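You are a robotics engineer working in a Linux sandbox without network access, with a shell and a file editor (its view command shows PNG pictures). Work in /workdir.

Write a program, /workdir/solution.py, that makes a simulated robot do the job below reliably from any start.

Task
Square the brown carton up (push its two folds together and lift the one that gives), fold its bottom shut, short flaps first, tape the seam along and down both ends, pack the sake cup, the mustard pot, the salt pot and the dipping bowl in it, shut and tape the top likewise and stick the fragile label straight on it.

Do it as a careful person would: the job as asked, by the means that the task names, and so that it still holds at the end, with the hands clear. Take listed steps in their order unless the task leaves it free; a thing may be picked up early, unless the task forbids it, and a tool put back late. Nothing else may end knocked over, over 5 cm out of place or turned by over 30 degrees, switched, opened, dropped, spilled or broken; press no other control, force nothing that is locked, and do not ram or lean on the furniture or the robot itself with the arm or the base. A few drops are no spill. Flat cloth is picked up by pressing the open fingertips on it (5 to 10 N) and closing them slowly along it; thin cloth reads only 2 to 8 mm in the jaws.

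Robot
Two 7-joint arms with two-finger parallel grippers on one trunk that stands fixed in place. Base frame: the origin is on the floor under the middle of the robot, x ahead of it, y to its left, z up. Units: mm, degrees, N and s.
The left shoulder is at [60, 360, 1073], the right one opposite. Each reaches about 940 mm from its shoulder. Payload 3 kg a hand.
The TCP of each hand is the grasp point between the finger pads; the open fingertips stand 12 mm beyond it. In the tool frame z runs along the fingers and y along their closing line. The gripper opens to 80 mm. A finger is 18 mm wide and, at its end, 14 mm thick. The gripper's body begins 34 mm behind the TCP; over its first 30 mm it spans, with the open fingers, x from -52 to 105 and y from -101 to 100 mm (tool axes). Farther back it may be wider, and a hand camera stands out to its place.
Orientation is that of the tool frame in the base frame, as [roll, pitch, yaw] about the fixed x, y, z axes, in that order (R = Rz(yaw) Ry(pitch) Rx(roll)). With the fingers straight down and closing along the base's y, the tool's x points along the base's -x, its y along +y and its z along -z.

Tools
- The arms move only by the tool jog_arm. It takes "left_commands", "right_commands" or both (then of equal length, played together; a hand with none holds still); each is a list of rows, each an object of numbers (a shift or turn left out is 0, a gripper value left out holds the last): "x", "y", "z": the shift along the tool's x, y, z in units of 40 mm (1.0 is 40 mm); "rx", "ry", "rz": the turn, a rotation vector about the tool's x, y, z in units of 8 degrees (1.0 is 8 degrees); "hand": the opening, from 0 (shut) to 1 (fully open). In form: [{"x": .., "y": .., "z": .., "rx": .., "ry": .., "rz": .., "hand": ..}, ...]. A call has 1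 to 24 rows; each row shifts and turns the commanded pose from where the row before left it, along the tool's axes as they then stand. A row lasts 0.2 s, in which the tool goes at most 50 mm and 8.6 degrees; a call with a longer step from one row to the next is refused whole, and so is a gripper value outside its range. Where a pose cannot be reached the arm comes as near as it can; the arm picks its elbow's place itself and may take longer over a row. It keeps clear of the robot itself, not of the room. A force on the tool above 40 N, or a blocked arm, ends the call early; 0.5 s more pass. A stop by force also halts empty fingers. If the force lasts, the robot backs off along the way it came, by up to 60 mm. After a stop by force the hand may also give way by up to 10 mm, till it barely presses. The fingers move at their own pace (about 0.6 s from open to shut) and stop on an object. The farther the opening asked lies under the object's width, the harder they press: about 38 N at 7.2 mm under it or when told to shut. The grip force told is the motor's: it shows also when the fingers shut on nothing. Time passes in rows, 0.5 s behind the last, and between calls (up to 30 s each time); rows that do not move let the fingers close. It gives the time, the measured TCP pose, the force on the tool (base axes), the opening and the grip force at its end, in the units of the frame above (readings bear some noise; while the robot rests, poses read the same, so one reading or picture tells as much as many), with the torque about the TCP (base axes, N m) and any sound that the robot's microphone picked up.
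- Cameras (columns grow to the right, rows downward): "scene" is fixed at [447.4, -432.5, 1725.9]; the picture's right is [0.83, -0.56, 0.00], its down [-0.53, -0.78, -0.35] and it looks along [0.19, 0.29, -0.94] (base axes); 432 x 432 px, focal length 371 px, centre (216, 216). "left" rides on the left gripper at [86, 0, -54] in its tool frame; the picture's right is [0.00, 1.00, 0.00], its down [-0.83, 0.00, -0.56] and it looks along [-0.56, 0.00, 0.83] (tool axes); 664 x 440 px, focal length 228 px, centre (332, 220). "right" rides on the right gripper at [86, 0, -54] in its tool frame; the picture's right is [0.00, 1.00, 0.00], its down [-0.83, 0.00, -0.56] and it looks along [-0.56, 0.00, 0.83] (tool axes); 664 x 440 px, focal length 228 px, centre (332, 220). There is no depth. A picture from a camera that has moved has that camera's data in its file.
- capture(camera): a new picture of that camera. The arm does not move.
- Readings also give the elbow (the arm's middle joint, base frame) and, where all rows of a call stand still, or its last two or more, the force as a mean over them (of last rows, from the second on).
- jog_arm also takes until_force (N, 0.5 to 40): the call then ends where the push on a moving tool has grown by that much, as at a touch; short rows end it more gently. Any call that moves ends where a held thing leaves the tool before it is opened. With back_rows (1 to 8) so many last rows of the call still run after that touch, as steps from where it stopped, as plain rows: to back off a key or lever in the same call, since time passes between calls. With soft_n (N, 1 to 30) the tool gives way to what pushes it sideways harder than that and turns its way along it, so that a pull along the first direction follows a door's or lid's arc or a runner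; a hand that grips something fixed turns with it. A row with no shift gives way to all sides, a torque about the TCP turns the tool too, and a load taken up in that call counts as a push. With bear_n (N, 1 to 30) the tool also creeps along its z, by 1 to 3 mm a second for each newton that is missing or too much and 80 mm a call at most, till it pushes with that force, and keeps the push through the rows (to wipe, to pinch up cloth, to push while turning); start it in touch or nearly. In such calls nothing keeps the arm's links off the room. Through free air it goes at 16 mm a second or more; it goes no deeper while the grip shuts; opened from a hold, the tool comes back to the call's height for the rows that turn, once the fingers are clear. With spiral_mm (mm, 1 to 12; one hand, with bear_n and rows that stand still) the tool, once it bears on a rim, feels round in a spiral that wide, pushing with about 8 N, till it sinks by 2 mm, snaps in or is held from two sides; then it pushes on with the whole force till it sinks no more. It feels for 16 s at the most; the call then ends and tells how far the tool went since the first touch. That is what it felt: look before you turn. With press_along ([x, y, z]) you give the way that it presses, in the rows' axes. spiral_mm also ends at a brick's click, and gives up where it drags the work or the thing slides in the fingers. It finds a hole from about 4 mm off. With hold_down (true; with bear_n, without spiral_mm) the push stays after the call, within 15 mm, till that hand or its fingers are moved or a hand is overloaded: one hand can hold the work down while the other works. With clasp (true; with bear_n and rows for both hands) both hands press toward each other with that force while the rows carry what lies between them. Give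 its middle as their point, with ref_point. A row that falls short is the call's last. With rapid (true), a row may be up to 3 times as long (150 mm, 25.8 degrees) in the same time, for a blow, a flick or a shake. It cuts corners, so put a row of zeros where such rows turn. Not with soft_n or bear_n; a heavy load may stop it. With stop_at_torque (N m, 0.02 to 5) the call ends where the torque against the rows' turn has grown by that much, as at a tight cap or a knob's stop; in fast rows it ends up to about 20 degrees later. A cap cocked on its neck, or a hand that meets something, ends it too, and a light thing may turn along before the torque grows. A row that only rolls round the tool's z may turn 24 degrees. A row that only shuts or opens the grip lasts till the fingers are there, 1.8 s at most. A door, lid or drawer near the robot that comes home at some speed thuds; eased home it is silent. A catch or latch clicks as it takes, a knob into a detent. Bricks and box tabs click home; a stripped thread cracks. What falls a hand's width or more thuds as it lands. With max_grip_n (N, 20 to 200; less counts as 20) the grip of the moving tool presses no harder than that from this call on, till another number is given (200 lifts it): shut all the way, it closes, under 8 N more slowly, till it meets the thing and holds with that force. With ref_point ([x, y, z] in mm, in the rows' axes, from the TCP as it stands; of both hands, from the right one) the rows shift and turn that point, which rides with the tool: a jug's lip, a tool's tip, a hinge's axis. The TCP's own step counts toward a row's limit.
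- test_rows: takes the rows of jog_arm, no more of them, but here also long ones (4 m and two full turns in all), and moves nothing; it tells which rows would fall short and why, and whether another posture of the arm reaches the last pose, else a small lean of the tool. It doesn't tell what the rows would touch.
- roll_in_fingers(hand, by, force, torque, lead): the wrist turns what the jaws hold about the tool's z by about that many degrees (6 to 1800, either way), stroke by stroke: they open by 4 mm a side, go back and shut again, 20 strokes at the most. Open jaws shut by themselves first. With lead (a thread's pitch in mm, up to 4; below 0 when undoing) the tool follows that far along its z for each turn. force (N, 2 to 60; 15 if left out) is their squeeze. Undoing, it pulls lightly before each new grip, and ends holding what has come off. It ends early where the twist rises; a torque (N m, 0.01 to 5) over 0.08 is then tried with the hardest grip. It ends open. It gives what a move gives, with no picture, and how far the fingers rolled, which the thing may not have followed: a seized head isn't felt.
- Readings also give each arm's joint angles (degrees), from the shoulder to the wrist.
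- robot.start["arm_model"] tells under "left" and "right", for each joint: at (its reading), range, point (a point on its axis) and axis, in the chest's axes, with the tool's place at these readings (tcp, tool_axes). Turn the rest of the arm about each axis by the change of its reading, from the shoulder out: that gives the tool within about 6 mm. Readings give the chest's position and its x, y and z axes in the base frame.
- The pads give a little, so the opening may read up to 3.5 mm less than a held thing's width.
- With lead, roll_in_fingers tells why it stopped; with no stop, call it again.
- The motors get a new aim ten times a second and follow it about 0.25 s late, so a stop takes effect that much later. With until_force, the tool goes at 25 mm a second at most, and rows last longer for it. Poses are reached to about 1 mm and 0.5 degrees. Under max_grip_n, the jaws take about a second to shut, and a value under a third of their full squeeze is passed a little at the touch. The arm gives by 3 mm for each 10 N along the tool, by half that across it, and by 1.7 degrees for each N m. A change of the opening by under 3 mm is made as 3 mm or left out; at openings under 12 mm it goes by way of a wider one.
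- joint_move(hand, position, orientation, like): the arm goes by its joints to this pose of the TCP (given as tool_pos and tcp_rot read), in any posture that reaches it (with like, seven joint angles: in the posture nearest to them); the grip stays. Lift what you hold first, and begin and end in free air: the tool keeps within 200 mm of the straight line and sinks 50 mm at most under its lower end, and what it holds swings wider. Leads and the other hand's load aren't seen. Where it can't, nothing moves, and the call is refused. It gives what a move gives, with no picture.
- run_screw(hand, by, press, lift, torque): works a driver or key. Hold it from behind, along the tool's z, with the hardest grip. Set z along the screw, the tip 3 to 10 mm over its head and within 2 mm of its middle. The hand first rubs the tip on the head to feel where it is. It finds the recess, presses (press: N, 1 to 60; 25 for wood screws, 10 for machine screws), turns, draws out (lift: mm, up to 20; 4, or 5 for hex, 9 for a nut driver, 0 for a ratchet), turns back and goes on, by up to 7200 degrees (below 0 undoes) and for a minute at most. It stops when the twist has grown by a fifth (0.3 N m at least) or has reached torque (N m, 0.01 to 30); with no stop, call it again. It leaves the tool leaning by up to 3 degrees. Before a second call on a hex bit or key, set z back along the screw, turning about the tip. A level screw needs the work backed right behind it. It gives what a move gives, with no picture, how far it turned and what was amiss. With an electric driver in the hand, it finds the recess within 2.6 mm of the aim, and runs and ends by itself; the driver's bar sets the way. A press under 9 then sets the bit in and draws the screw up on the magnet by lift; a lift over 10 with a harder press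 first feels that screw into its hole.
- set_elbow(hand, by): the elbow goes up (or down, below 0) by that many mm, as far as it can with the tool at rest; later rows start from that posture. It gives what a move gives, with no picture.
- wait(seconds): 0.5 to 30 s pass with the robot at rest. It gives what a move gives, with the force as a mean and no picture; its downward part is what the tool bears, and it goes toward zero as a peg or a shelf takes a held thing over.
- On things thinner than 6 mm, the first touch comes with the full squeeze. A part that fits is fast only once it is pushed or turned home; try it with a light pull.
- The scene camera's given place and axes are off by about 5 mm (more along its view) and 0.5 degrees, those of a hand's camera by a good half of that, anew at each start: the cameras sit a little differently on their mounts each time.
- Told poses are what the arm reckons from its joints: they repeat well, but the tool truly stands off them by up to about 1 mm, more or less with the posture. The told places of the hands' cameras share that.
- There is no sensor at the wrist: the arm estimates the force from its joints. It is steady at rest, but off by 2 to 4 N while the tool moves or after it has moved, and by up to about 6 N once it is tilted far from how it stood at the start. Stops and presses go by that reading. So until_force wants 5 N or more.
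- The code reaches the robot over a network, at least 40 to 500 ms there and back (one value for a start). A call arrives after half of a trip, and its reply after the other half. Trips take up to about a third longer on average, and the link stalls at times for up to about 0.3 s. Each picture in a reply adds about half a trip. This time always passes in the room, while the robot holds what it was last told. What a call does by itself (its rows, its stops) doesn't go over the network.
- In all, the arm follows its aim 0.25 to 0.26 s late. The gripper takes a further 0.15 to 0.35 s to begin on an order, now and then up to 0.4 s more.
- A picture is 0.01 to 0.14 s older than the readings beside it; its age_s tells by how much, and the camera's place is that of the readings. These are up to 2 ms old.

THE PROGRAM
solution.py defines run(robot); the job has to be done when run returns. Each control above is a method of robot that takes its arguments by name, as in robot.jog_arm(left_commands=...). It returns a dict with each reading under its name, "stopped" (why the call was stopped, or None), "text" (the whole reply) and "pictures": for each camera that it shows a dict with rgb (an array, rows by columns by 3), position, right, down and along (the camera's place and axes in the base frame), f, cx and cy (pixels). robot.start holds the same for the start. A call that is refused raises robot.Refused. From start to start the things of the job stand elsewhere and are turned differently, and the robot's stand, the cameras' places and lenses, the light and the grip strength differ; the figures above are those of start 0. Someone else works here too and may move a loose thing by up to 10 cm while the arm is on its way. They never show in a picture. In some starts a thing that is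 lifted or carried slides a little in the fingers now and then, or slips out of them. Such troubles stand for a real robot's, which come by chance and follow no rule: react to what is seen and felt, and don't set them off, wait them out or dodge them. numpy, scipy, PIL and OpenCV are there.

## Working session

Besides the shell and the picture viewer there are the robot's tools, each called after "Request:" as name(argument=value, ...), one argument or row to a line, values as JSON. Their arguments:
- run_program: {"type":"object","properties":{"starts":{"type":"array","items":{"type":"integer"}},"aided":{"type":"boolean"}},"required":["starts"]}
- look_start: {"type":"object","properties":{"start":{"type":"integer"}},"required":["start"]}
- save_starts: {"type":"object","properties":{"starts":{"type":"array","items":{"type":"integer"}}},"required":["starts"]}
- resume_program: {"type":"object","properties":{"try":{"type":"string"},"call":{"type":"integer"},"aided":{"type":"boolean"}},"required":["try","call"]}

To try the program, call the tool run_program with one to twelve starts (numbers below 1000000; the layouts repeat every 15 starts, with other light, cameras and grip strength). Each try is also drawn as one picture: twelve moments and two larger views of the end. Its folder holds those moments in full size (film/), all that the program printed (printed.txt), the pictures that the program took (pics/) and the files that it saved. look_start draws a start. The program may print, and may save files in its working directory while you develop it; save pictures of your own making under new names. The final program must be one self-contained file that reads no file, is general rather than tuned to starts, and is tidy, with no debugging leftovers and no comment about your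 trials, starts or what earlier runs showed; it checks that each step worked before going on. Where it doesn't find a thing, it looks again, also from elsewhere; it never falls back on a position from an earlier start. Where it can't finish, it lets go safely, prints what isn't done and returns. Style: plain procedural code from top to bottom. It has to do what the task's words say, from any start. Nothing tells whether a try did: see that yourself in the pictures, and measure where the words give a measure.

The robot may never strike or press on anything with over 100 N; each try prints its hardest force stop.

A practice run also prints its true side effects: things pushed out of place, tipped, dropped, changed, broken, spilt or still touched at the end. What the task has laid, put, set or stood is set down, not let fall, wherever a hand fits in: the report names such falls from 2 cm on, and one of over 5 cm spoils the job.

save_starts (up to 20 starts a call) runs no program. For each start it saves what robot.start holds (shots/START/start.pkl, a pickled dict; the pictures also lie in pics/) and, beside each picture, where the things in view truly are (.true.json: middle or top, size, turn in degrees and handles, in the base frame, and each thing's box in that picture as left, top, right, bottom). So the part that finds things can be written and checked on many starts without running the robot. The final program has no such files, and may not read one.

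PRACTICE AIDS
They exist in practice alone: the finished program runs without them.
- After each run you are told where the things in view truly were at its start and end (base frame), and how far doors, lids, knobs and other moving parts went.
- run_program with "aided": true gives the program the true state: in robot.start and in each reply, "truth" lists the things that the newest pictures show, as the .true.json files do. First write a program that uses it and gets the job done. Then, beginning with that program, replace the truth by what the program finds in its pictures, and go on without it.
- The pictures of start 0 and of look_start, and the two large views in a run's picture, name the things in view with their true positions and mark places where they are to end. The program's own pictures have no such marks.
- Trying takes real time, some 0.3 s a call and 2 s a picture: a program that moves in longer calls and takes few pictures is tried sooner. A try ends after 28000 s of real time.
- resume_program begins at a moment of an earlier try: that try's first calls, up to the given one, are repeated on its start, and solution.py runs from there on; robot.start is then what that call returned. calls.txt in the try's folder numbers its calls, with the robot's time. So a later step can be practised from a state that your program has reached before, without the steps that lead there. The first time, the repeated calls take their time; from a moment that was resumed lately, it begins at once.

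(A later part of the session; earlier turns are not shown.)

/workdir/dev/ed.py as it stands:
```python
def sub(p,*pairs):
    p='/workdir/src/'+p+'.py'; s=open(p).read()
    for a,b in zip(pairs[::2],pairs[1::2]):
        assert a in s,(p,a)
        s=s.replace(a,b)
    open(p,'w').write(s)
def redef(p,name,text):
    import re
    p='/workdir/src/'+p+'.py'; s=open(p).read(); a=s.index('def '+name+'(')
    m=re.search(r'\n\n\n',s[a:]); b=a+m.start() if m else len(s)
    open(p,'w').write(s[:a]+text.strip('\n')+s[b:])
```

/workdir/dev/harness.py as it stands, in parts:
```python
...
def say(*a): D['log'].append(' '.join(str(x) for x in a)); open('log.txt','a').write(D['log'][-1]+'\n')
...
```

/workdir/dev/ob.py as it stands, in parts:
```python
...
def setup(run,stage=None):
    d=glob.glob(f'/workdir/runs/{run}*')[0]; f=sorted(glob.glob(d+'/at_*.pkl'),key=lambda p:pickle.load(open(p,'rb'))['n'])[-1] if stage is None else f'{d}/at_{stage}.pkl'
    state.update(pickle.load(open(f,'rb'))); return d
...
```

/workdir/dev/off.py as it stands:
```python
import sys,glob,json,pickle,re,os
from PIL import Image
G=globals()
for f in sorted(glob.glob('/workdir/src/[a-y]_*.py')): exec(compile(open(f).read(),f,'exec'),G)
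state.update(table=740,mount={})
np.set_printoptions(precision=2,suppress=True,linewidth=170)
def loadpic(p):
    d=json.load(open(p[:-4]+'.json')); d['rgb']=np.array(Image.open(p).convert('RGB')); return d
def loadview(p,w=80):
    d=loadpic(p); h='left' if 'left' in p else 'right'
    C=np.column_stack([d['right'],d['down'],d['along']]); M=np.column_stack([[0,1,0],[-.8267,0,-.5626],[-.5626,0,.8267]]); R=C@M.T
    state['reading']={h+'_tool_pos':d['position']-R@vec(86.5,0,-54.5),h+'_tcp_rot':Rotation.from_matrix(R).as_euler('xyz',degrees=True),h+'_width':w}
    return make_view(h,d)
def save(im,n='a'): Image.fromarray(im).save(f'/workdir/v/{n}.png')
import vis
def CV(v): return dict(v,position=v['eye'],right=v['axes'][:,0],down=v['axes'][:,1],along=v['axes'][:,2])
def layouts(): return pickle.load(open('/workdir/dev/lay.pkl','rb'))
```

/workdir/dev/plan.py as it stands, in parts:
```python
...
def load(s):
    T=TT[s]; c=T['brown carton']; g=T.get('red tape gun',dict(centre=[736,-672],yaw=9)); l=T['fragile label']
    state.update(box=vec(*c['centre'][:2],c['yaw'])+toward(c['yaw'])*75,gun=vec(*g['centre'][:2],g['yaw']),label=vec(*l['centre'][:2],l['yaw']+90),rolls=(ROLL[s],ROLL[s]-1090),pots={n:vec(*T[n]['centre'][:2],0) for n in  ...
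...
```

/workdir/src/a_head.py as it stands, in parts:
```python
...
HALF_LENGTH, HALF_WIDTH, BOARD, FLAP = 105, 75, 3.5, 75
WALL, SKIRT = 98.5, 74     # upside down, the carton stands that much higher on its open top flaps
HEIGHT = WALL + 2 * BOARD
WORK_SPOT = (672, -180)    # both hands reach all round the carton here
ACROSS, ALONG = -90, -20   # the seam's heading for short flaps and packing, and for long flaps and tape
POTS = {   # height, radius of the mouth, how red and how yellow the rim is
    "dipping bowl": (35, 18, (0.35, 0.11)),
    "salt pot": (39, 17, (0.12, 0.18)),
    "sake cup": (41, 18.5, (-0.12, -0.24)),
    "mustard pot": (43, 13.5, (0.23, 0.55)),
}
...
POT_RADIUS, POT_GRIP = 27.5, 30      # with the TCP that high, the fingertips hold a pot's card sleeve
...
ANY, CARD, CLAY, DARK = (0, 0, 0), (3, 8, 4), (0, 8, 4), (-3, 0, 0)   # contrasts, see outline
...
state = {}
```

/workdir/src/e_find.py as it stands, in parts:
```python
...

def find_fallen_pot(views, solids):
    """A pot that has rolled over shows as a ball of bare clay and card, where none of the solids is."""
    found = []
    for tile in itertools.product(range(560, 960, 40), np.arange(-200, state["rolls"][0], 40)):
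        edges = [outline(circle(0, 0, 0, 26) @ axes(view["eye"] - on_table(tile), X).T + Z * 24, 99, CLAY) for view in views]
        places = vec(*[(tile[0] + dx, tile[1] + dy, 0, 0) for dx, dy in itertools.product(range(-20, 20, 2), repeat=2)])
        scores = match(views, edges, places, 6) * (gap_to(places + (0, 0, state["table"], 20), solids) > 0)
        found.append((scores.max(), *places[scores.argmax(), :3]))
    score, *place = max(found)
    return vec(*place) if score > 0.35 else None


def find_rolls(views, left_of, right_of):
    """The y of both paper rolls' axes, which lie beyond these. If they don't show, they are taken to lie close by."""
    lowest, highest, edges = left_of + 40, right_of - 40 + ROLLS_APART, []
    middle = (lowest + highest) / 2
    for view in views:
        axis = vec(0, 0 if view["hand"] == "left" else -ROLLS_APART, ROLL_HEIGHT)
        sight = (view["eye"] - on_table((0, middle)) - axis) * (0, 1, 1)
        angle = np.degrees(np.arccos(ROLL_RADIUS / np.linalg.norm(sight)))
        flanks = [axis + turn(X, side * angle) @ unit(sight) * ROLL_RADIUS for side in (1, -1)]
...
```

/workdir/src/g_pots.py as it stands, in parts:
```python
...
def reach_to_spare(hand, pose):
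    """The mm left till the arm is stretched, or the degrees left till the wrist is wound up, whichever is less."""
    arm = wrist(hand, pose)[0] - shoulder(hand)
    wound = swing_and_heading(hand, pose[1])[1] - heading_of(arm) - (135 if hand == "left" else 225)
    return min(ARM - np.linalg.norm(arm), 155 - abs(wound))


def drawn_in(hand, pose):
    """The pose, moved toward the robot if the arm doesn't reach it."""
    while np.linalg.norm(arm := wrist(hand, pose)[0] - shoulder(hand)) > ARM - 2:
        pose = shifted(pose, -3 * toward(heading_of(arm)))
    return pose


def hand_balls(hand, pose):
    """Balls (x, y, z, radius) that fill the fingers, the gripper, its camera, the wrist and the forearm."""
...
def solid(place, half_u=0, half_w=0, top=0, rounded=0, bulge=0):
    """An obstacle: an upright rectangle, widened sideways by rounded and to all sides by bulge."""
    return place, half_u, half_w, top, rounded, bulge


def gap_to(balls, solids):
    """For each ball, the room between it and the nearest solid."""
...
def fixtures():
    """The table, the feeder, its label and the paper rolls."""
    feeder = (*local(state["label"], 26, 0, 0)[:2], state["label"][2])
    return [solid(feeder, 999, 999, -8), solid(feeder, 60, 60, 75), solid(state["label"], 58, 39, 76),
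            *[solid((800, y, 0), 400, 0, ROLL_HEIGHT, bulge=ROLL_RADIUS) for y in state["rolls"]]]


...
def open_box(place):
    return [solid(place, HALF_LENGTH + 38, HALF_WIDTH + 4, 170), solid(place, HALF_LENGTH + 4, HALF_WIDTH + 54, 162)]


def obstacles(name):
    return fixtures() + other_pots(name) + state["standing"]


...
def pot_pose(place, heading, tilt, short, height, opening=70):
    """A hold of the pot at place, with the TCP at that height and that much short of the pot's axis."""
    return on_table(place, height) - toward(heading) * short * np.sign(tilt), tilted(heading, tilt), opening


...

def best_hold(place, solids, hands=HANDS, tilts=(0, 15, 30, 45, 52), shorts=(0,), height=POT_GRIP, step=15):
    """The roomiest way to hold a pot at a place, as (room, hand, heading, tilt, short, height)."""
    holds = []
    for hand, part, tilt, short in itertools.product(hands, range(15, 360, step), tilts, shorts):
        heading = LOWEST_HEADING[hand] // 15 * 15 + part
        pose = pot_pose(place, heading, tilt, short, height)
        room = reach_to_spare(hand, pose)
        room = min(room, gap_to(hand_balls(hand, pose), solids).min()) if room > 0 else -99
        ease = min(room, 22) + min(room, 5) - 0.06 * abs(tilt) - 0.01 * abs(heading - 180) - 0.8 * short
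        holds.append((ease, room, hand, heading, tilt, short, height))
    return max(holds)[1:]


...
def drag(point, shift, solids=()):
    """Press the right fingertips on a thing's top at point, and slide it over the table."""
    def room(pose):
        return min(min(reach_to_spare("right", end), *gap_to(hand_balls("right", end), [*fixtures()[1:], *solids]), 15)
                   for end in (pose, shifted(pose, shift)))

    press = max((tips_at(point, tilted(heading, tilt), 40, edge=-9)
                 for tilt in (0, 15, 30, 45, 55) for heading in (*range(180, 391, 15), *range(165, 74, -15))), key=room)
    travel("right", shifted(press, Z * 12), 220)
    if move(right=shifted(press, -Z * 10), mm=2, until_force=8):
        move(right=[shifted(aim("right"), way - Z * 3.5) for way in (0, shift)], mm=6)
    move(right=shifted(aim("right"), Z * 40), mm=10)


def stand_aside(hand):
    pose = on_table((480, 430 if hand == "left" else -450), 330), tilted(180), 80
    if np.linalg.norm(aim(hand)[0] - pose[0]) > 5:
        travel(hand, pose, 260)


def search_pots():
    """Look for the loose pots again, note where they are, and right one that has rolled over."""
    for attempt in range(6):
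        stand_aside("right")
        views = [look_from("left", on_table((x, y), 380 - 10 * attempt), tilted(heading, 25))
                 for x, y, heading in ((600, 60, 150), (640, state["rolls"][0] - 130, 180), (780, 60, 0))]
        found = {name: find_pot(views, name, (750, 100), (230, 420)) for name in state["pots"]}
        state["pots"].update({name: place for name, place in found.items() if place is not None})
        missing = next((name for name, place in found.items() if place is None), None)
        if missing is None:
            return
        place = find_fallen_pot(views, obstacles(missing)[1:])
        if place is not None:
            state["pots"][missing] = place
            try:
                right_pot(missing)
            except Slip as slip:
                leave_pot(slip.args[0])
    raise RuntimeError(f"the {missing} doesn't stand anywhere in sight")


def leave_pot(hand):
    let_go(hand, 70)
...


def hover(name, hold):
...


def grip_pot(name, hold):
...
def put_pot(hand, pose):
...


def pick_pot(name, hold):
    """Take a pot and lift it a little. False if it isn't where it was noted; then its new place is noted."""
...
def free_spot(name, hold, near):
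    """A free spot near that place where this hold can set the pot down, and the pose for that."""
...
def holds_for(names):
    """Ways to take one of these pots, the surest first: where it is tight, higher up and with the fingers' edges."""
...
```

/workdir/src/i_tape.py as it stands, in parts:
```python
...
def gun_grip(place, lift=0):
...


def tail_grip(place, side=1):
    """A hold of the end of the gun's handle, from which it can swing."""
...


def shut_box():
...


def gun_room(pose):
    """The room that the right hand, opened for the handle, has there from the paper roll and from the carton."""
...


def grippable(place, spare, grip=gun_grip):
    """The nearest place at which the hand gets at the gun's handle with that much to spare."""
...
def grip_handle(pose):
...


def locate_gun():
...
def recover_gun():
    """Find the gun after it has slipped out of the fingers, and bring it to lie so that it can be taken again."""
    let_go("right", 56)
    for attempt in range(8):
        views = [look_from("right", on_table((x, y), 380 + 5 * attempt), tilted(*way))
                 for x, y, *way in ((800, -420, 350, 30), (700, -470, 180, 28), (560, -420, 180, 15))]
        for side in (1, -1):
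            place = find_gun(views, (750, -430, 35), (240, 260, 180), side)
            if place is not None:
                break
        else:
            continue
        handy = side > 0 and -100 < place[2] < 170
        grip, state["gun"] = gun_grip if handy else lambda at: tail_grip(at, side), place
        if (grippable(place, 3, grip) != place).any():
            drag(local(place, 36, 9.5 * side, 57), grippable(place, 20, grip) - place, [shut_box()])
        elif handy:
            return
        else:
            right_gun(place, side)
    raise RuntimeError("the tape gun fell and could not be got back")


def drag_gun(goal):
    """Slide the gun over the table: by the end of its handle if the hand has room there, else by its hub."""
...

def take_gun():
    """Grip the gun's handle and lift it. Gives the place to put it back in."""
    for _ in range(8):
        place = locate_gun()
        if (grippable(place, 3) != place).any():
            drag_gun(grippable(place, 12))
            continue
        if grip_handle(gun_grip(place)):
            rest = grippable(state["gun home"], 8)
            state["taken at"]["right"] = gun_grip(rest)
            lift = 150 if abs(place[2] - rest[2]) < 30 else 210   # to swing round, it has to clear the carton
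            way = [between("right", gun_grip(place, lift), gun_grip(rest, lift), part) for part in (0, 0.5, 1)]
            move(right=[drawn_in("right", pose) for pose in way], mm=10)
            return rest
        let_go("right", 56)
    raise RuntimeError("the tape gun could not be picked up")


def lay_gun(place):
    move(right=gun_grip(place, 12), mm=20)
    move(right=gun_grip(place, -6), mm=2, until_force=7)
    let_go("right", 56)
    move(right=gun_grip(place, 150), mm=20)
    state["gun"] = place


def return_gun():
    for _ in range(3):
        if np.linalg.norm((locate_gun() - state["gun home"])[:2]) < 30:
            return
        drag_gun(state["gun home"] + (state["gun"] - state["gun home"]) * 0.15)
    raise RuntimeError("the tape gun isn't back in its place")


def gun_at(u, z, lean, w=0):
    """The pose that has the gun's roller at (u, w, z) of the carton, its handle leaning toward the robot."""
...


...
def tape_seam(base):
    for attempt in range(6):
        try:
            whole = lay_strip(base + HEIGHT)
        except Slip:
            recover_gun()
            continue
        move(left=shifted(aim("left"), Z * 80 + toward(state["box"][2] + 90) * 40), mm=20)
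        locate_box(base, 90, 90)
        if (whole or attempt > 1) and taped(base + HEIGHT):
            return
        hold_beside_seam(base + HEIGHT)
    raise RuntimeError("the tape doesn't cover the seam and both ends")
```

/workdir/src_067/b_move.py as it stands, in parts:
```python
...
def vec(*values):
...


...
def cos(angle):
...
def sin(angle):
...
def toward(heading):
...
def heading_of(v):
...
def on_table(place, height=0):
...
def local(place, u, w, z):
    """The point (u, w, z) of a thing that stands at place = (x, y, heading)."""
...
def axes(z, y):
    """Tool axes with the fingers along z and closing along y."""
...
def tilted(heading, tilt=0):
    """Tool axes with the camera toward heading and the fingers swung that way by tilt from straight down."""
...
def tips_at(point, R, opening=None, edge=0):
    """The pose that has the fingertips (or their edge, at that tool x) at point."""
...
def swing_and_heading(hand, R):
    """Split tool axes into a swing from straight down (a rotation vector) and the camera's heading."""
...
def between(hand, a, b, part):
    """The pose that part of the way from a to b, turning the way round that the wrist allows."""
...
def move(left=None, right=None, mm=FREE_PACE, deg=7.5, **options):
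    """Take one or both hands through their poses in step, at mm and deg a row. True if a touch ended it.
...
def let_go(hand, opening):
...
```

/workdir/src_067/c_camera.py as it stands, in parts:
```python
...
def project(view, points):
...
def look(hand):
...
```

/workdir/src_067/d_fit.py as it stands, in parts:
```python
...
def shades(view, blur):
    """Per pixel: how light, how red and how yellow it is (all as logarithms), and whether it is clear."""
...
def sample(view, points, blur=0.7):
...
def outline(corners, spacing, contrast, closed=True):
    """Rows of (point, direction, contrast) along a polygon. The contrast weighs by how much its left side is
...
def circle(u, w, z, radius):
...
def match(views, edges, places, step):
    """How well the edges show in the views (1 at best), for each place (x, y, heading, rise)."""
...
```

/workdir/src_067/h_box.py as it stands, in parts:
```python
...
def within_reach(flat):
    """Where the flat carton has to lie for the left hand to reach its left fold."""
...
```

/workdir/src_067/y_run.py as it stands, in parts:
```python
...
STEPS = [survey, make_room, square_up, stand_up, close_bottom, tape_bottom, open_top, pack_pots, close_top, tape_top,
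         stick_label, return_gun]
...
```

View /workdir/v/a.png

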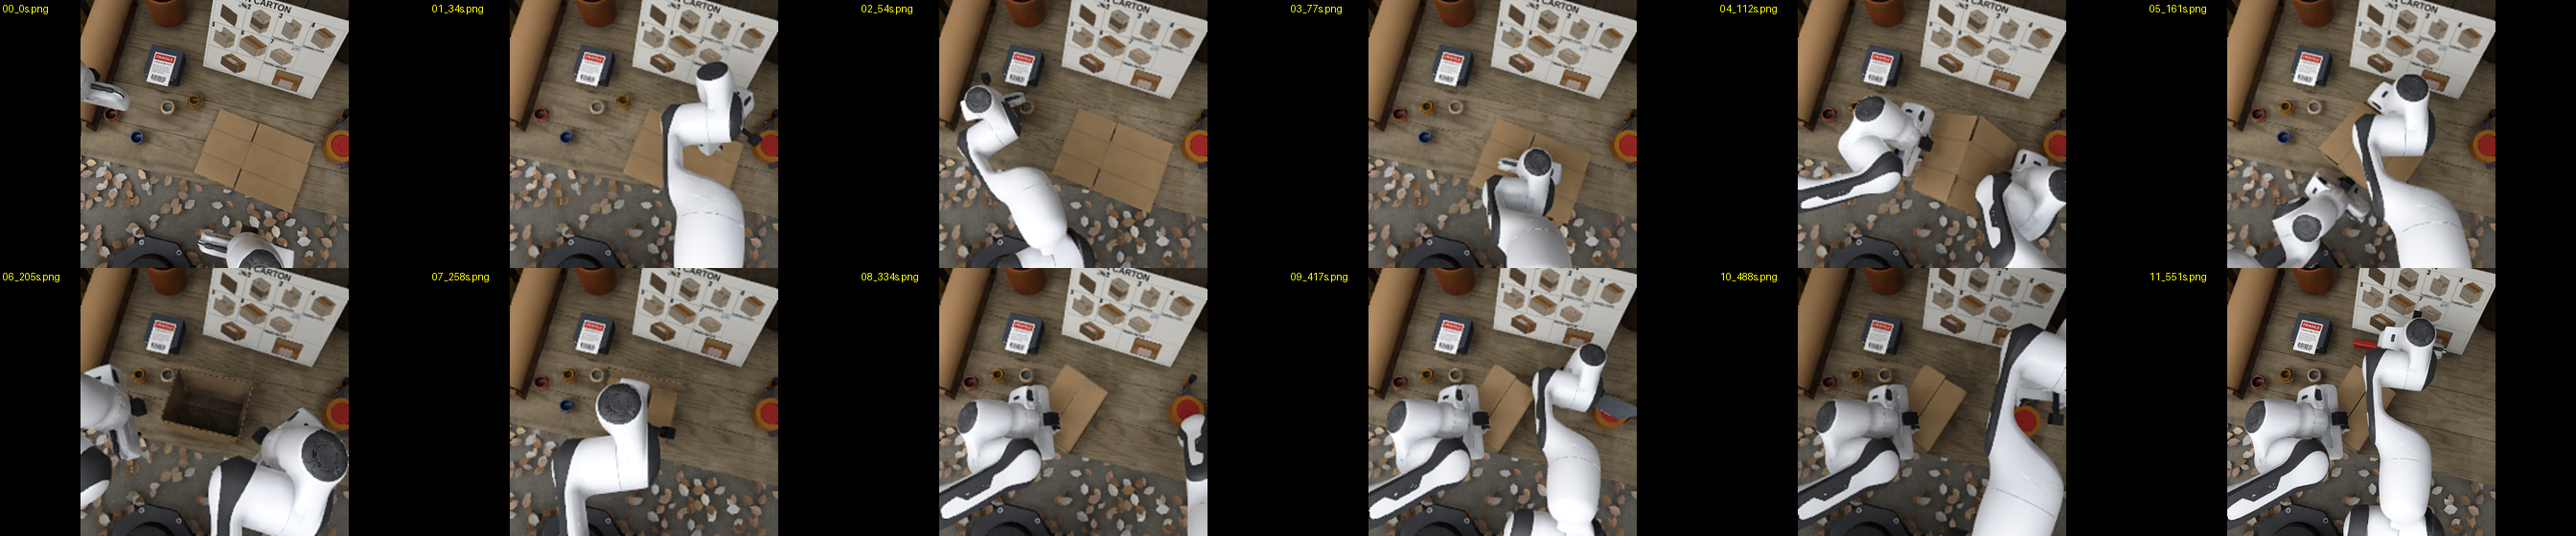

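```bash
cd /workdir/dev; cat > mh.py <<'E'
from ob import *
def mouth_heading(views, name, place):
    normals = vec(*[toward(h) * cos(e) + Z * sin(e) for h in range(0, 360, 15) for e in (-10, 15, 40)])
    pull = 0
    for view in views:
        shade = sample(view, on_table(place, 26) + 23 * normals)
        likeness = np.exp(-np.linalg.norm((shade[:, 1:3] - POTS[name][2]) / 0.15, axis=1) ** 2)
        pull += (likeness - likeness.mean()) @ normals
    return heading_of(pull),np.linalg.norm(pull[:2])
d=setup('069_start5'); ps=[p for p in sorted(glob.glob(d+'/pics/*_left.png')) if 1060<json.load(open(p[:-4]+'.json'))['position'][2]<1125 and json.load(open(p[:-4]+'.json'))['position'][0]>560]
print(len(ps)); rows=[]
for k,pl in enumerate(((690,226),(720,210),(660,114),(654,92))):
    vs=[loadview(p) for p in ps[3*k:3*k+3]]; h,s=mouth_heading(vs,'mustard pot',pl); print(h,s); col=[]
    for v in vs:
        c=project(v,on_table(pl,26)); e=project(v,on_table(pl,26)+toward(h)*40); ci=c.astype(int)
        im=cv2.resize(v['rgb'][ci[1]-32:ci[1]+32,ci[0]-32:ci[0]+32],None,fx=3,fy=3,interpolation=cv2.INTER_CUBIC)
        cv2.circle(im,tuple(((e-ci+32.5)*3).astype(int)),4,(0,255,255),-1); col.append(im)
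    rows.append(np.vstack(col))
save(np.hstack(rows))
E
python3 mh.py
```

```text
15
99.4917903367213 9.000029771497982
-37.84396321261453 16.83529447583822
-47.98325197047829 14.349934667772512
-63.42282863936819 22.282546296633196
```

View /workdir/v/a.png

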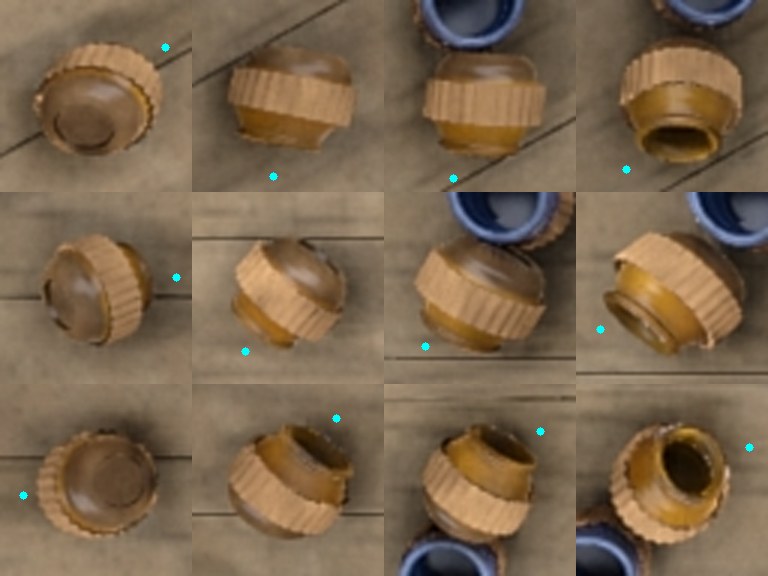

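```bash
cd /workdir/dev; python3 - <<'E'
from ed import *
redef('e_find','find_fallen_pot','''
def find_fallen_pot(views, solids):
    """A pot that has rolled over shows as a ball, mostly of bare clay and card, where none of the solids is."""
    found = []
    for tile in itertools.product(range(570, 960, 40), np.arange(-200, state["rolls"][0], 40)):
        rings = [circle(0, 0, 0, 26) @ axes(view["eye"] - on_table(tile), X).T + Z * 24 for view in views]
        edges = [np.vstack([outline(ring, 99, CLAY), outline(ring, 99, ANY)]) for ring in rings]
        places = vec(*[(tile[0] + dx, tile[1] + dy, 0, 0) for dx, dy in itertools.product(range(-20, 20, 2), repeat=2)])
        scores = match(views, edges, places, 6) * (gap_to(places + (0, 0, state["table"], 20), solids) > 0)
        found.append((scores.max(), *places[scores.argmax(), :3]))
    score, *place = max(found)
    return vec(*place) if score > 0.5 else None


def mouth_heading(views, name, place):
    """The side of a fallen pot on which its glaze shows."""
    normals = vec(*[toward(heading) * cos(up) + Z * sin(up) for heading in range(0, 360, 15) for up in (-10, 15, 40)])
    misses = vec(*[sample(view, on_table(place, 26) + 23 * normals)[:, 1:3] - POTS[name][2] for view in views])
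    return heading_of(np.exp(-(misses ** 2).sum(2) / 0.15 ** 2).sum(0) @ normals)
''')
sub('g_pots','height=POT_GRIP, step=15):\n    """The roomiest way to hold a pot at a place, as','height=POT_GRIP, step=15, facing=None):\n    """The roomiest way to hold a pot at a place, as',
'''        pose = pot_pose(place, heading, tilt, short, height)
        room = reach''','''        if facing is not None and cos(heading - facing) < 0.9:
            continue
        pose = pot_pose(place, heading, tilt, short, height)
        room = reach''',
'right_pot(missing)','right_pot(missing, mouth_heading(views, missing, place))',
'''    for attempt in range(6):
        stand_aside("right")''','''    for attempt in range(9):
        stand_aside("right")''','380 - 10 * attempt','380 - 5 * attempt')
redef('g_pots','right_pot','''
def right_pot(name, mouth):
    """Take a fallen pot with the hand leaning to its mouth's side, and set it down leaning the other way.
    Where there is no room for that, any hold brings it into the open."""
    place = state["pots"][name]
    leaning = (best_hold(place, obstacles(name), tilts=(tilt,), facing=mouth + 180 * (tilt > 0)) for tilt in (-30, 52, -15, 35, 0, 20))
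    for _, hold in itertools.chain(((name, hold) for hold in leaning if hold[0] > 1), holds_for([name])):
        pose = free_spot(name, (*hold[:3], 52 if hold[3] < 10 else -30, 0, POT_GRIP + hold[4]), (720, place[1]))[1]
        if pose is not None:
            hover(name, hold)
            if grip_pot(name, hold):
                put_pot(hold[1], pose)
            return
    raise RuntimeError(f"no hand can get at the {name}, which has rolled over")
''')
sub('g_pots','''gap_to(hand_balls("right", end), [*fixtures()[1:], *solids]), 15)''','''gap_to(hand_balls("right", end)[4:], [*fixtures(), *solids]), 15)''',
'''tips_at(point, tilted(heading, tilt), 40, edge=-9)
                 for tilt in (0, 15, 30, 45, 55) for''','''tips_at(point, tilted(heading, tilt), 40, edge=9 if tilt < 0 else -9)
                 for tilt in (0, 15, 30, 45, 55, -30, -42) for''')
redef('i_tape','take_gun','''
def lay_gun(place, slowly_from=12):
    move(right=gun_grip(place, slowly_from), mm=20)
    move(right=gun_grip(place, -6), mm=2, until_force=9)
    let_go("right", 56)
    move(right=gun_grip(place, 150), mm=20)
    state["gun"] = place


def take_gun():
    """Grip the gun's handle, lift it and see that it hasn't slid. Gives the place to put it back in."""
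    def red_pixels():
        return shades(look("right"), 1.5)[..., 1] > 0.85

    for _ in range(8):
        place = locate_gun()
        if (grippable(place, 3) != place).any():
            drag_gun(grippable(place, 12))
        elif not grip_handle(gun_grip(place)):
            let_go("right", 56)
        else:
            rest, before = grippable(state["gun home"], 8), red_pixels()
            state["taken at"]["right"] = gun_grip(rest)
            lift = 150 if abs(place[2] - rest[2]) < 30 else 210   # to swing round, it has to clear the carton
            way = [between("right", gun_grip(place, lift), gun_grip(rest, lift), part) for part in (0, 0.5, 1)]
            move(right=[drawn_in("right", pose) for pose in way], mm=10)
            if changed(before, red_pixels()) < 0.25:
                return rest
            lay_gun(rest, 70)
    raise RuntimeError("the tape gun could not be picked up")


def changed(before, after):
    return (before != after).sum() / max(before.sum(), 1)
''')
s=open('../src/i_tape.py').read(); a=s.index('def lay_gun(place):'); b=s.index('def return_gun'); open('../src/i_tape.py','w').write(s[:a]+s[b:])
sub('i_tape','for attempt in range(6):\n        try:\n            whole','for attempt in range(8):\n        try:\n            whole')
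E
echo changed mouth_heading >> watch
cat > dg.py <<'E'
from plan import *
def tr(h,p,H): print('  ',np.round(swing_and_heading(h,p[1])[1]),'tilt',round(np.degrees(np.arcsin(p[1][2,0]))),'reach',round(reach_to_spare(h,p)),'box',round(gun_room(p)[1]))
G.update(travel=tr,move=lambda *a,**k:0)
for s in range(15):
    load(s); f=state['box']; n=within_reach(f)
    if np.linalg.norm(n-f)>12: print(s,end=''); drag(local(f,0,0,10),n-f)
    state['box']=vec(*WORK_SPOT,ALONG); g=state['gun']
    if (grippable(g,3)!=g).any(): print(s,'gun',end=''); drag(local(g,36,9.5,57),grippable(g,12)-g)
load(11); state['box']=vec(*WORK_SPOT,ALONG)
for p in (vec(920,-311,-102),vec(921.7,-263.4,-87.6),vec(900,-200,-100)):
    goal=grippable(p,20,lambda a:tail_grip(a,-1)); print(p,goal,end=''); drag(local(p,36,-9.5,57),goal-p,[shut_box()])
E
python3 dg.py
```

```text
0   180.0 tilt 0 reach 99 box -52
3 gun   180.0 tilt 0 reach 94 box 67
6   180.0 tilt 0 reach 99 box -52
7   180.0 tilt 0 reach 110 box -52
7 gun   180.0 tilt 0 reach 42 box 225
8   180.0 tilt 0 reach 90 box -52
9   180.0 tilt 0 reach 99 box -52
10   180.0 tilt 0 reach 95 box -52
10 gun   180.0 tilt 0 reach 51 box 186
11   180.0 tilt 0 reach 108 box -52
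11 gun   180.0 tilt 0 reach 51 box 195
13 gun   300.0 tilt 15 reach 25 box 40
14   180.0 tilt 0 reach 95 box -52
14 gun   330.0 tilt 55 reach -27 box 123
[ 920. -311. -102.] [ 774. -539. -102.]   225.0 tilt -30 reach 20 box 42
[ 921.7 -263.4  -87.6] [ 791.7 -541.4  -87.6]   225.0 tilt -42 reach 28 box 20
[ 900. -200. -100.] [ 744. -528. -100.]   345.0 tilt 15 reach 9 box 19
```

```bash
cd /workdir/dev; cat > dr.py <<'E'


def drops():
    top = SKIRT + HEIGHT
    for k in range(4):
        try:
            rest = take_gun()
            halfway = between("right", gun_grip(rest, 250), gun_at(60, top + 40, 5, -170), 0.5)
            ways = [[gun_grip(rest, 160)], [halfway], [halfway, between("right", halfway, gun_at(150, top + 30, 5, -150), 0.6)],
                    [halfway, gun_at(150, top + 30, 5, -150), gun_at(150, top + 30, 5), gun_at(135, top - 45, 5)]]
            move(right=ways[k], mm=25, deg=6)
        except Slip:
            say('real slip')
        say('DROP', k)
        recover_gun()


def lay_pots():
    state["keep out"], state["standing"] = [solid(state["box"], HALF_LENGTH + 125, 400)], open_box(state["box"])
    for name in ("sake cup", "salt pot", "dipping bowl", "mustard pot"):
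        for tilt, put in ((-32, 60), (58, -33)):
            hold = best_hold(state["pots"][name], obstacles(name), tilts=(tilt,))
            pose = free_spot(name, (*hold[:3], put, 0, POT_GRIP), (720, 100))[1]
            if hold[0] > 1 and pose is not None:
                say('LAY', name)
                try:
                    if pick_pot(name, hold): put_pot(hold[1], pose)
                except Slip as slip:
                    leave_pot(slip.args[0])
                search_pots()
                break


STEPS.insert(5, drops)
STEPS.insert(4, lay_pots)
E
./build add=dr.py last=drops
```

```text
built 1703
```

Request:
run_program(
  starts=[3,9,12,14],
  aided=true,
)

```text
start 3: the program ran to its end; ended at 838 s after 300 calls; force stops 0; side effects: pk carton back bottom is still touched; pk carton front bottom is still touched; picture: runs/071_start3/film.png
truly, at the start (base frame, mm): brown carton middle [712.0, -45.0, 742.0], turned -81.0 degrees; sake cup middle [661.0, 130.0, 760.0], turned 135.0 degrees; brown carton inside top [668.0, -52.0, 818.0], turned -81.0 degrees; mustard pot middle [667.0, 344.0, 761.0], turned -2.0 degrees; salt pot middle [657.0, 258.0, 759.0], turned -162.0 degrees; dipping bowl middle [762.0, 151.0, 757.0], turned 83.0 degrees; fragile label middle [864.0, 264.0, 815.0], turned -66.0 degrees; brown carton back bottom flap middle [648.0, -207.0, 751.0], turned to 0.0 degrees (shut 90.0, open 0.0); brown carton back wall middle [736.0, -193.0, 751.0], turned to 178.0 degrees (shut 90.0, open 0.0); brown carton front bottom flap middle [624.0, -59.0, 742.0], turned to 0.0 degrees (shut 90.0, open 0.0); brown carton left bottom flap middle [623.0, -29.0, 748.0], turned to 0.0 degrees (shut 90.0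, open 0.0); brown carton left wall middle [707.0, -15.0, 748.0], turned to 2.0 degrees (shut 90.0, open 0.0); brown carton back top flap middle [824.0, -179.0, 751.0], turned to 0.0 degrees (shut 90.0, open 0.0); brown carton front top flap middle [800.0, -31.0, 742.0], turned to 0.0 degrees (shut 90.0, open 0.0); brown carton left top flap middle [791.0, -2.0, 748.0], turned to 0.0 degrees (shut 90.0, open 0.0); red tape gun middle [738.0, -480.0, 769.0], turned 14.0 degrees
truly, at the end (base frame, mm): brown carton middle [643.0, -250.0, 866.0], turned -20.0 degrees; sake cup middle [711.0, 104.0, 760.0], turned -31.0 degrees; brown carton inside top [670.0, -178.0, 911.0], turned -20.0 degrees; mustard pot middle [667.0, 344.0, 761.0], turned -2.0 degrees; salt pot middle [672.0, 222.0, 759.0], turned 171.0 degrees; dipping bowl middle [835.0, 123.0, 757.0], turned 132.0 degrees; fragile label middle [864.0, 264.0, 815.0], turned -66.0 degrees; brown carton left bottom flap middle [608.0, -157.0, 914.0], turned to 89.4 degrees (shut 90.0, open 0.0); brown carton front bottom flap middle [656.0, -215.0, 925.0], turned to 78.2 degrees (shut 90.0, open 0.0); brown carton back bottom flap middle [690.0, -144.0, 924.0], turned to 79.0 degrees (shut 90.0, open 0.0); brown carton left wall middle [573.0, -142.0, 866.0], turned to 87.4 degrees (shut 90.0, open 0.0); brown carton back wall middle [703.0, -109.0, 866.0], turned to 92.6 degrees (shut 90.0, open 0.0); brown carton right bottom flap middle [738.0, -202.0, 913.0], turned to 89.7 degrees (shut 90.0, open 0.0); red tape gun middle [739.0, -458.0, 769.0], turned 14.0 degrees; brown carton left top flap middle [573.0, -142.0, 782.0], turned to 0.0 degrees (shut 90.0, open 0.0); brown carton right wall middle [773.0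, -217.0, 866.0], turned to 87.4 degrees (shut 90.0, open 0.0)
truly, parts that move: brown carton back bottom flap turns from 90 (shut) to 0 (open) degrees: 0 at the start, -0.9 to 90.3 on the way, 79 at the end; brown carton back wall turns from 90 (shut) to 0 (open) degrees: 178 at the start, 45.5 to 178 on the way, 92.6 at the end; brown carton front bottom flap turns from 90 (shut) to 0 (open) degrees: 0 at the start, -0.6 to 90.3 on the way, 78.2 at the end; brown carton left bottom flap turns from 90 (shut) to 0 (open) degrees: 0 at the start, -0.6 to 144.2 on the way, 89.4 at the end; brown carton left wall turns from 90 (shut) to 0 (open) degrees: 2 at the start, 2 to 134.5 on the way, 87.4 at the end; brown carton back top flap turns from 90 (shut) to 0 (open) degrees: 0 at the start, 0 to 0.6 on the way, 0.4 at the end; brown carton front top flap turns from 90 (shut) to 0 (open) degrees: 0 at the start, -0.4 to 1.5 on the way, 1.1 at the end; brown carton left top flap turns from 90 (shut) to 0 (open) degrees: 0 at the start, 0 to 0 on the way, 0 at the end
FAILED in drops 297 RuntimeError('the tape gun could not be picked up')

start 9: the program ran to its end; ended at 182 s after 70 calls; force stops 1, the hardest at 60 N; side effects: pk carton left bottom is still touched; picture: runs/071_start9/film.png
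truly, at the start (base frame, mm): brown carton middle [746.0, -152.0, 742.0], turned -90.0 degrees; sake cup middle [662.0, 43.0, 760.0], turned 145.0 degrees; brown carton inside top [701.0, -152.0, 818.0], turned -90.0 degrees; mustard pot middle [629.0, 248.0, 761.0], turned -92.0 degrees; salt pot middle [759.0, 186.0, 759.0], turned -168.0 degrees; dipping bowl middle [790.0, 51.0, 757.0], turned -19.0 degrees; fragile label middle [888.0, 140.0, 815.0], turned -81.0 degrees; brown carton back bottom flap middle [658.0, -303.0, 751.0], turned to 0.0 degrees (shut 90.0, open 0.0); brown carton right bottom flap middle [663.0, -333.0, 744.0], turned to -0.0 degrees (shut 90.0, open 0.0); brown carton front bottom flap middle [657.0, -153.0, 742.0], turned to 0.0 degrees (shut 90.0, open 0.0); brown carton left bottom flap middle [661.0, -123.0, 748.0], turned to 0.0 degrees (shut 90.0, open 0.0); brown carton back wall middle [747.0, -302.0, 751.0], turned to 178.0 degrees (shut 90.0, open 0.0); brown carton left wall middle [746.0, -122.0, 748.0], turned to 2.0 degrees (shut 90.0, open 0.0); brown carton back top flap middle [836.0, -301.0, 751.0], turned to 0.0 degrees (shut 90.0, open 0.0); brown carton front top flap middle [835.0, -151.0, 742.0], turned to 0.0 degrees (shut 90.0, open 0.0); brown carton left top flap middle [831.0, -121.0, 748.0], turned to 0.0 degrees (shut 90.0, open 0.0)
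truly, at the end (base frame, mm): brown carton middle [548.0, -16.0, 868.0], turned -112.0 degrees; sake cup middle [642.0, 86.0, 760.0], turned 144.0 degrees; brown carton inside top [619.0, -44.0, 913.0], turned -112.0 degrees; mustard pot middle [629.0, 248.0, 761.0], turned -92.0 degrees; salt pot middle [759.0, 186.0, 759.0], turned -168.0 degrees; dipping bowl middle [790.0, 51.0, 757.0], turned -19.0 degrees; fragile label middle [888.0, 140.0, 815.0], turned -81.0 degrees; brown carton left bottom flap middle [655.0, 47.0, 951.0], turned to 9.3 degrees (shut 90.0, open 0.0); brown carton left wall middle [657.0, 52.0, 866.0], turned to 87.2 degrees (shut 90.0, open 0.0); brown carton front bottom flap middle [548.0, -15.0, 957.0], turned to -1.0 degrees (shut 90.0, open 0.0); brown carton back bottom flap middle [688.0, -78.0, 957.0], turned to 0.2 degrees (shut 90.0, open 0.0); brown carton left top flap middle [657.0, 50.0, 781.0], turned to 0.3 degrees (shut 90.0, open 0.0); brown carton back wall middle [688.0, -79.0, 868.0], turned to 92.8 degrees (shut 90.0, open 0.0); brown carton front top flap middle [548.0, -18.0, 779.0], turned to 1.4 degrees (shut 90.0, open 0.0); brown carton right bottom flap middle [579.0, -146.0, 955.0], turned to -0.0 degrees (shut 90.0, open 0.0); brown carton back top flap middle [687.0, -80.0, 779.0], turned to 1.1 degrees (shut 90.0, open 0.0)
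truly, parts that move: brown carton back bottom flap turns from 90 (shut) to 0 (open) degrees: 0 at the start, -0.4 to 1 on the way, 0.2 at the end; brown carton right bottom flap turns from 90 (shut) to 0 (open) degrees: -0 at the start, -0 to -0 on the way, -0 at the end; brown carton front bottom flap turns from 90 (shut) to 0 (open) degrees: 0 at the start, -1 to 0 on the way, -1 at the end; brown carton left bottom flap turns from 90 (shut) to 0 (open) degrees: 0 at the start, 0 to 9.3 on the way, 9.3 at the end; brown carton back wall turns from 90 (shut) to 0 (open) degrees: 178 at the start, 45.8 to 178 on the way, 92.8 at the end; brown carton left wall turns from 90 (shut) to 0 (open) degrees: 2 at the start, 2 to 134.2 on the way, 87.2 at the end; brown carton back top flap turns from 90 (shut) to 0 (open) degrees: 0 at the start, 0 to 1.1 on the way, 1.1 at the end; brown carton front top flap turns from 90 (shut) to 0 (open) degrees: 0 at the start, 0 to 1.4 on the way, 1.4 at the end
FAILED in lay_pots 67 RuntimeError('stopped in row 16 (right hand): the force on the tool passed its limit at 60 N (the readings are from after the stop); the commanded pose is now the measured one')

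start 12: the program ran to its end; ended at 410 s after 144 calls; force stops 0; side effects: pk dip is still touched; picture: runs/071_start12/film.png
truly, at the start (base frame, mm): brown carton middle [736.0, -35.0, 742.0], turned -82.0 degrees; sake cup middle [728.0, 129.0, 760.0], turned 131.0 degrees; brown carton inside top [692.0, -41.0, 818.0], turned -82.0 degrees; mustard pot middle [748.0, 405.0, 761.0], turned -166.0 degrees; salt pot middle [661.0, 399.0, 759.0], turned -73.0 degrees; dipping bowl middle [656.0, 264.0, 757.0], turned 8.0 degrees; fragile label middle [873.0, 322.0, 815.0], turned -120.0 degrees; brown carton back bottom flap middle [668.0, -196.0, 751.0], turned to 0.0 degrees (shut 90.0, open 0.0); brown carton front bottom flap middle [648.0, -47.0, 742.0], turned to 0.0 degrees (shut 90.0, open 0.0); brown carton left bottom flap middle [648.0, -17.0, 748.0], turned to 0.0 degrees (shut 90.0, open 0.0); brown carton back wall middle [756.0, -184.0, 751.0], turned to 178.0 degrees (shut 90.0, open 0.0); brown carton left wall middle [732.0, -5.0, 748.0], turned to 2.0 degrees (shut 90.0, open 0.0); brown carton back top flap middle [844.0, -172.0, 751.0], turned to 0.0 degrees (shut 90.0, open 0.0); brown carton front top flap middle [824.0, -23.0, 742.0], turned to 0.0 degrees (shut 90.0, open 0.0); brown carton left top flap middle [816.0, 6.0, 748.0], turned to 0.0 degrees (shut 90.0, open 0.0)
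truly, at the end (base frame, mm): brown carton middle [577.0, -237.0, 866.0], turned -73.0 degrees; sake cup middle [761.0, 81.0, 760.0], turned -60.0 degrees; brown carton inside top [651.0, -215.0, 911.0], turned -73.0 degrees; mustard pot middle [797.0, 191.0, 761.0], turned 155.0 degrees; salt pot middle [688.0, 169.0, 759.0], turned -140.0 degrees; dipping bowl middle [699.0, 278.0, 978.0], turned -99.0 degrees; fragile label middle [873.0, 322.0, 815.0], turned -120.0 degrees; brown carton front bottom flap middle [577.0, -237.0, 955.0], turned to -0.1 degrees (shut 90.0, open 0.0); brown carton right bottom flap middle [682.0, -319.0, 951.0], turned to -0.0 degrees (shut 90.0, open 0.0); label feeder middle [895.0, 309.0, 777.0], turned -120.0 degrees; brown carton right wall middle [682.0, -319.0, 866.0], turned to 88.4 degrees (shut 90.0, open 0.0); brown carton back bottom flap middle [726.0, -197.0, 955.0], turned to 0.3 degrees (shut 90.0, open 0.0); brown carton front top flap middle [578.0, -236.0, 778.0], turned to 0.4 degrees (shut 90.0, open 0.0); brown carton right top flap middle [682.0, -319.0, 782.0], turned to -0.0 degrees (shut 90.0, open 0.0); brown carton left bottom flap middle [621.0, -115.0, 951.0], turned to 1.3 degrees (shut 90.0, open 0.0); brown carton back wall middle [726.0, -196.0, 866.0], turned to 91.6 degrees (shut 90.0, open 0.0)
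truly, parts that move: brown carton back bottom flap turns from 90 (shut) to 0 (open) degrees: 0 at the start, -1.4 to 1 on the way, 0.3 at the end; brown carton front bottom flap turns from 90 (shut) to 0 (open) degrees: 0 at the start, -0.1 to 0 on the way, -0.1 at the end; brown carton left bottom flap turns from 90 (shut) to 0 (open) degrees: 0 at the start, 0 to 1.3 on the way, 1.3 at the end; brown carton back wall turns from 90 (shut) to 0 (open) degrees: 178 at the start, 45.4 to 178 on the way, 91.6 at the end; brown carton left wall turns from 90 (shut) to 0 (open) degrees: 2 at the start, 2 to 134.6 on the way, 88.4 at the end; brown carton back top flap turns from 90 (shut) to 0 (open) degrees: 0 at the start, 0 to 0.1 on the way, 0.1 at the end; brown carton front top flap turns from 90 (shut) to 0 (open) degrees: 0 at the start, 0 to 0.4 on the way, 0.4 at the end; brown carton left top flap turns from 90 (shut) to 0 (open) degrees: 0 at the start, 0 to 0 on the way, 0 at the end
FAILED in lay_pots 141 RuntimeError('a pose is out of reach')

start 14: the program ran to its end; ended at 595 s after 214 calls; force stops 0; side effects: pk carton back bottom is still touched; pk carton front bottom is still touched; picture: runs/071_start14/film.png
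truly, at the start (base frame, mm): brown carton middle [762.0, -235.0, 742.0], turned -84.0 degrees; sake cup middle [676.0, -17.0, 760.0], turned 65.0 degrees; brown carton inside top [718.0, -240.0, 818.0], turned -84.0 degrees; mustard pot middle [789.0, -9.0, 761.0], turned 163.0 degrees; salt pot middle [754.0, 163.0, 759.0], turned -166.0 degrees; dipping bowl middle [722.0, 70.0, 757.0], turned 177.0 degrees; fragile label middle [892.0, 91.0, 815.0], turned -109.0 degrees; brown carton back bottom flap middle [691.0, -394.0, 751.0], turned to 0.0 degrees (shut 90.0, open 0.0); brown carton front bottom flap middle [674.0, -245.0, 742.0], turned to 0.0 degrees (shut 90.0, open 0.0); brown carton left bottom flap middle [674.0, -215.0, 748.0], turned to 0.0 degrees (shut 90.0, open 0.0); label feeder middle [916.0, 83.0, 777.0], turned -109.0 degrees; brown carton back wall middle [779.0, -384.0, 751.0], turned to 178.0 degrees (shut 90.0, open 0.0); brown carton left wall middle [759.0, -205.0, 748.0], turned to 2.0 degrees (shut 90.0, open 0.0); brown carton back top flap middle [867.0, -374.0, 751.0], turned to 0.0 degrees (shut 90.0, open 0.0)
truly, at the end (base frame, mm): brown carton middle [644.0, -253.0, 867.0], turned -21.0 degrees; sake cup middle [640.0, 25.0, 760.0], turned 65.0 degrees; brown carton inside top [670.0, -182.0, 911.0], turned -21.0 degrees; mustard pot middle [640.0, 131.0, 761.0], turned -62.0 degrees; salt pot middle [754.0, 163.0, 759.0], turned -166.0 degrees; dipping bowl middle [722.0, 70.0, 757.0], turned 177.0 degrees; fragile label middle [892.0, 91.0, 815.0], turned -109.0 degrees; brown carton left bottom flap middle [608.0, -160.0, 914.0], turned to 89.4 degrees (shut 90.0, open 0.0); brown carton front bottom flap middle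 [657.0, -218.0, 924.0], turned to 80.3 degrees (shut 90.0, open 0.0); brown carton back bottom flap middle [690.0, -147.0, 923.0], turned to 80.7 degrees (shut 90.0, open 0.0); brown carton left wall middle [573.0, -145.0, 866.0], turned to 87.7 degrees (shut 90.0, open 0.0); brown carton back wall middle [703.0, -112.0, 867.0], turned to 92.3 degrees (shut 90.0, open 0.0); brown carton right bottom flap middle [738.0, -205.0, 914.0], turned to 89.5 degrees (shut 90.0, open 0.0); red tape gun middle [901.0, -602.0, 769.0], turned -16.0 degrees; brown carton left top flap middle [573.0, -145.0, 781.0], turned to -0.0 degrees (shut 90.0, open 0.0); brown carton back top flap middle [703.0, -112.0, 778.0], turned to -0.1 degrees (shut 90.0, open 0.0)
truly, parts that move: brown carton back bottom flap turns from 90 (shut) to 0 (open) degrees: 0 at the start, -0.9 to 90.3 on the way, 80.7 at the end; brown carton front bottom flap turns from 90 (shut) to 0 (open) degrees: 0 at the start, 0 to 90.3 on the way, 80.3 at the end; brown carton left bottom flap turns from 90 (shut) to 0 (open) degrees: 0 at the start, 0 to 143.3 on the way, 89.4 at the end; brown carton back wall turns from 90 (shut) to 0 (open) degrees: 178 at the start, 45.3 to 178 on the way, 92.3 at the end; brown carton left wall turns from 90 (shut) to 0 (open) degrees: 2 at the start, 2 to 134.7 on the way, 87.7 at the end; brown carton back top flap turns from 90 (shut) to 0 (open) degrees: 0 at the start, -0.1 to 0.6 on the way, -0.1 at the end; brown carton front top flap turns from 90 (shut) to 0 (open) degrees: 0 at the start, -1.2 to 1.2 on the way, 1.2 at the end; brown carton left top flap turns from 90 (shut) to 0 (open) degrees: 0 at the start, -0.1 to 0.2 on the way, -0 at the end
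FAILED in drops 211 RuntimeError('the tape gun could not be picked up')
```

```bash
cd /workdir; N=8 dev/sh 071_start3 "changed|DROP|SLID"; N=6 dev/sh 071_start14 "changed|DROP|SLID"; N=14 W=130 dev/lg 071_start9 '== stand_up'; for s in 3 12; do echo -- $s; N=34 W=170 dev/sh 071_start$s "LAY|fallen|mouth_h|leave_pot:1|left the|out of reach|run:1[0-9]{3}"; done
```

```text
31 feel_table:2 L[0,0,4]w50 TOUCH10; the commanded pose now lies on the row's lin
33 feel_table:2 R[-2,1,1]w50 TOUCH11; the commanded pose now lies on the row's li
59 stand_up:21 R[-1,0,1]w3 TOUCH4; the commanded pose now lies on the row's lin
204 drag:9 R[0,0,1]w40 TOUCH11; the commanded pose now lies on the row's li gun[739,-480,769]/14
   changed [] -> 0.5440740007914523
217 lay_gun:2 R[-1,0,-2]w22 TOUCH14; the commanded pose now lies on the row's li gun[738,-457,769]/15
   changed [] -> 0.7143145976546704
230 lay_gun:2 R[0,1,0]w22 TOUCH14; the commanded pose now lies on the row's li gun[739,-458,769]/15
40 drag:9 R[-1,0,0]w40 TOUCH7; the commanded pose now lies on the row's lin
48 drag:9 R[0,0,0]w40 TOUCH8; the commanded pose now lies on the row's lin
56 feel_table:2 L[0,3,2]w50 TOUCH8; the commanded pose now lies on the row's line
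58 feel_table:2 R[0,1,1]w50 TOUCH13; the commanded pose now lies on the row's li
83 stand_up:21 R[0,0,-1]w3 TOUCH4; the commanded pose now lies on the row's lin
   changed [] -> 0.6516052318668252
== stand_up 54
55 stand_up:8 L[0,0,-1]w80 R[0,2,-1]w80
59 stand_up:16 R[0,2,1]w60
60 stand_up:17 R[-2,-1,2]w60
61 stand_up:18 R[0,-2,4]w3
62 stand_up:20 R[-1,1,0]w3 C[601,-195,865]/-84/82 lw=87
63 stand_up:20 R[-1,2,0]w3 C[595,-171,867]/-90/89
64 stand_up:21 R[-1,1,0]w3 TOUCH4 C[595,-170,866]/-90/90
65 stand_up:23 R[-1,1,0]w40
66 stand_up:24 R[0,2,0]w40
== lay_pots 66
LAY sake cup
67 hover:3 R[-2,2,4]w80 stopped in row 16 (right hand): the force on the tool passed its limit at 60 N ; the command C[548,-16,868
run:1697 lay_pots:1611 w:1682 pick_pot:739 hover:715 travel:658 move_one:202 move:1674 move:193 require:122
-- 3
24 leave_pot:1 R[0,-1,1]w70 
LAY sake cup
71 leave_pot:1 R[3,2,-1]w70  cup[711,104,761]
LAY salt pot
94 leave_pot:1 R[3,2,0]w70  salt[659,182,768]t90
   find_fallen_pot [] -> [656. 184.   0.]
   mouth_heading ['salt pot'] -> 165.34726923957066
116 leave_pot:1 R[2,0,0]w70  salt[672,222,759]
LAY dipping bowl
137 leave_pot:1 L[1,0,2]w70  bowl[864,134,767]t90
   find_fallen_pot [] -> [862. 134.   0.]
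   mouth_heading ['dipping bowl'] -> -173.75297288231477
155 leave_pot:1 L[1,-1,3]w70  bowl[835,123,757]
run:1697 drops:1591 take_gun:1246
-- 12
24 leave_pot:1 R[0,0,2]w69  cup[688,169,760]
36 leave_pot:1 L[-2,0,2]w70 
LAY sake cup
84 leave_pot:1 R[3,-1,2]w70  cup[761,82,761]t1
LAY salt pot
104 leave_pot:1 L[-1,0,2]w70  salt[675,138,768]t90
   find_fallen_pot [] -> [672. 138.   0.]
   mouth_heading ['salt pot'] -> -175.17767757498572
123 leave_pot:1 R[1,0,2]w70  salt[688,169,759]
LAY dipping bowl
141 put_pot:1 L[-1,2,-1]w54 left hand out of reach, approached as far as the arm can: row 6 (row 6: joint 6 at its end (1 is at the shoulder); short by 1.0 mm bowl[699,27
run:1697 lay_pots:1611 put_pot:731 travel:658 move_one:202 move:1674 move:193 require:122
```

```bash
cd /workdir/dev; python3 - <<'E'
from ob import *
ps=sorted(glob.glob('/workdir/runs/071_start14/pics/*_right.png'))[-3:-1]; ims=[]
for p in ps:
    v=loadview(p,22); r=shades(v,1.5)[...,1]; ims.append(np.vstack([v['rgb'][:,200:470],np.dstack([np.clip(r*160,0,255).astype(np.uint8)]*3)[:,200:470]]))
save(np.hstack([i[:440] for i in ims]+[i[440:] for i in ims]))
E
```

```text
(no output)
```

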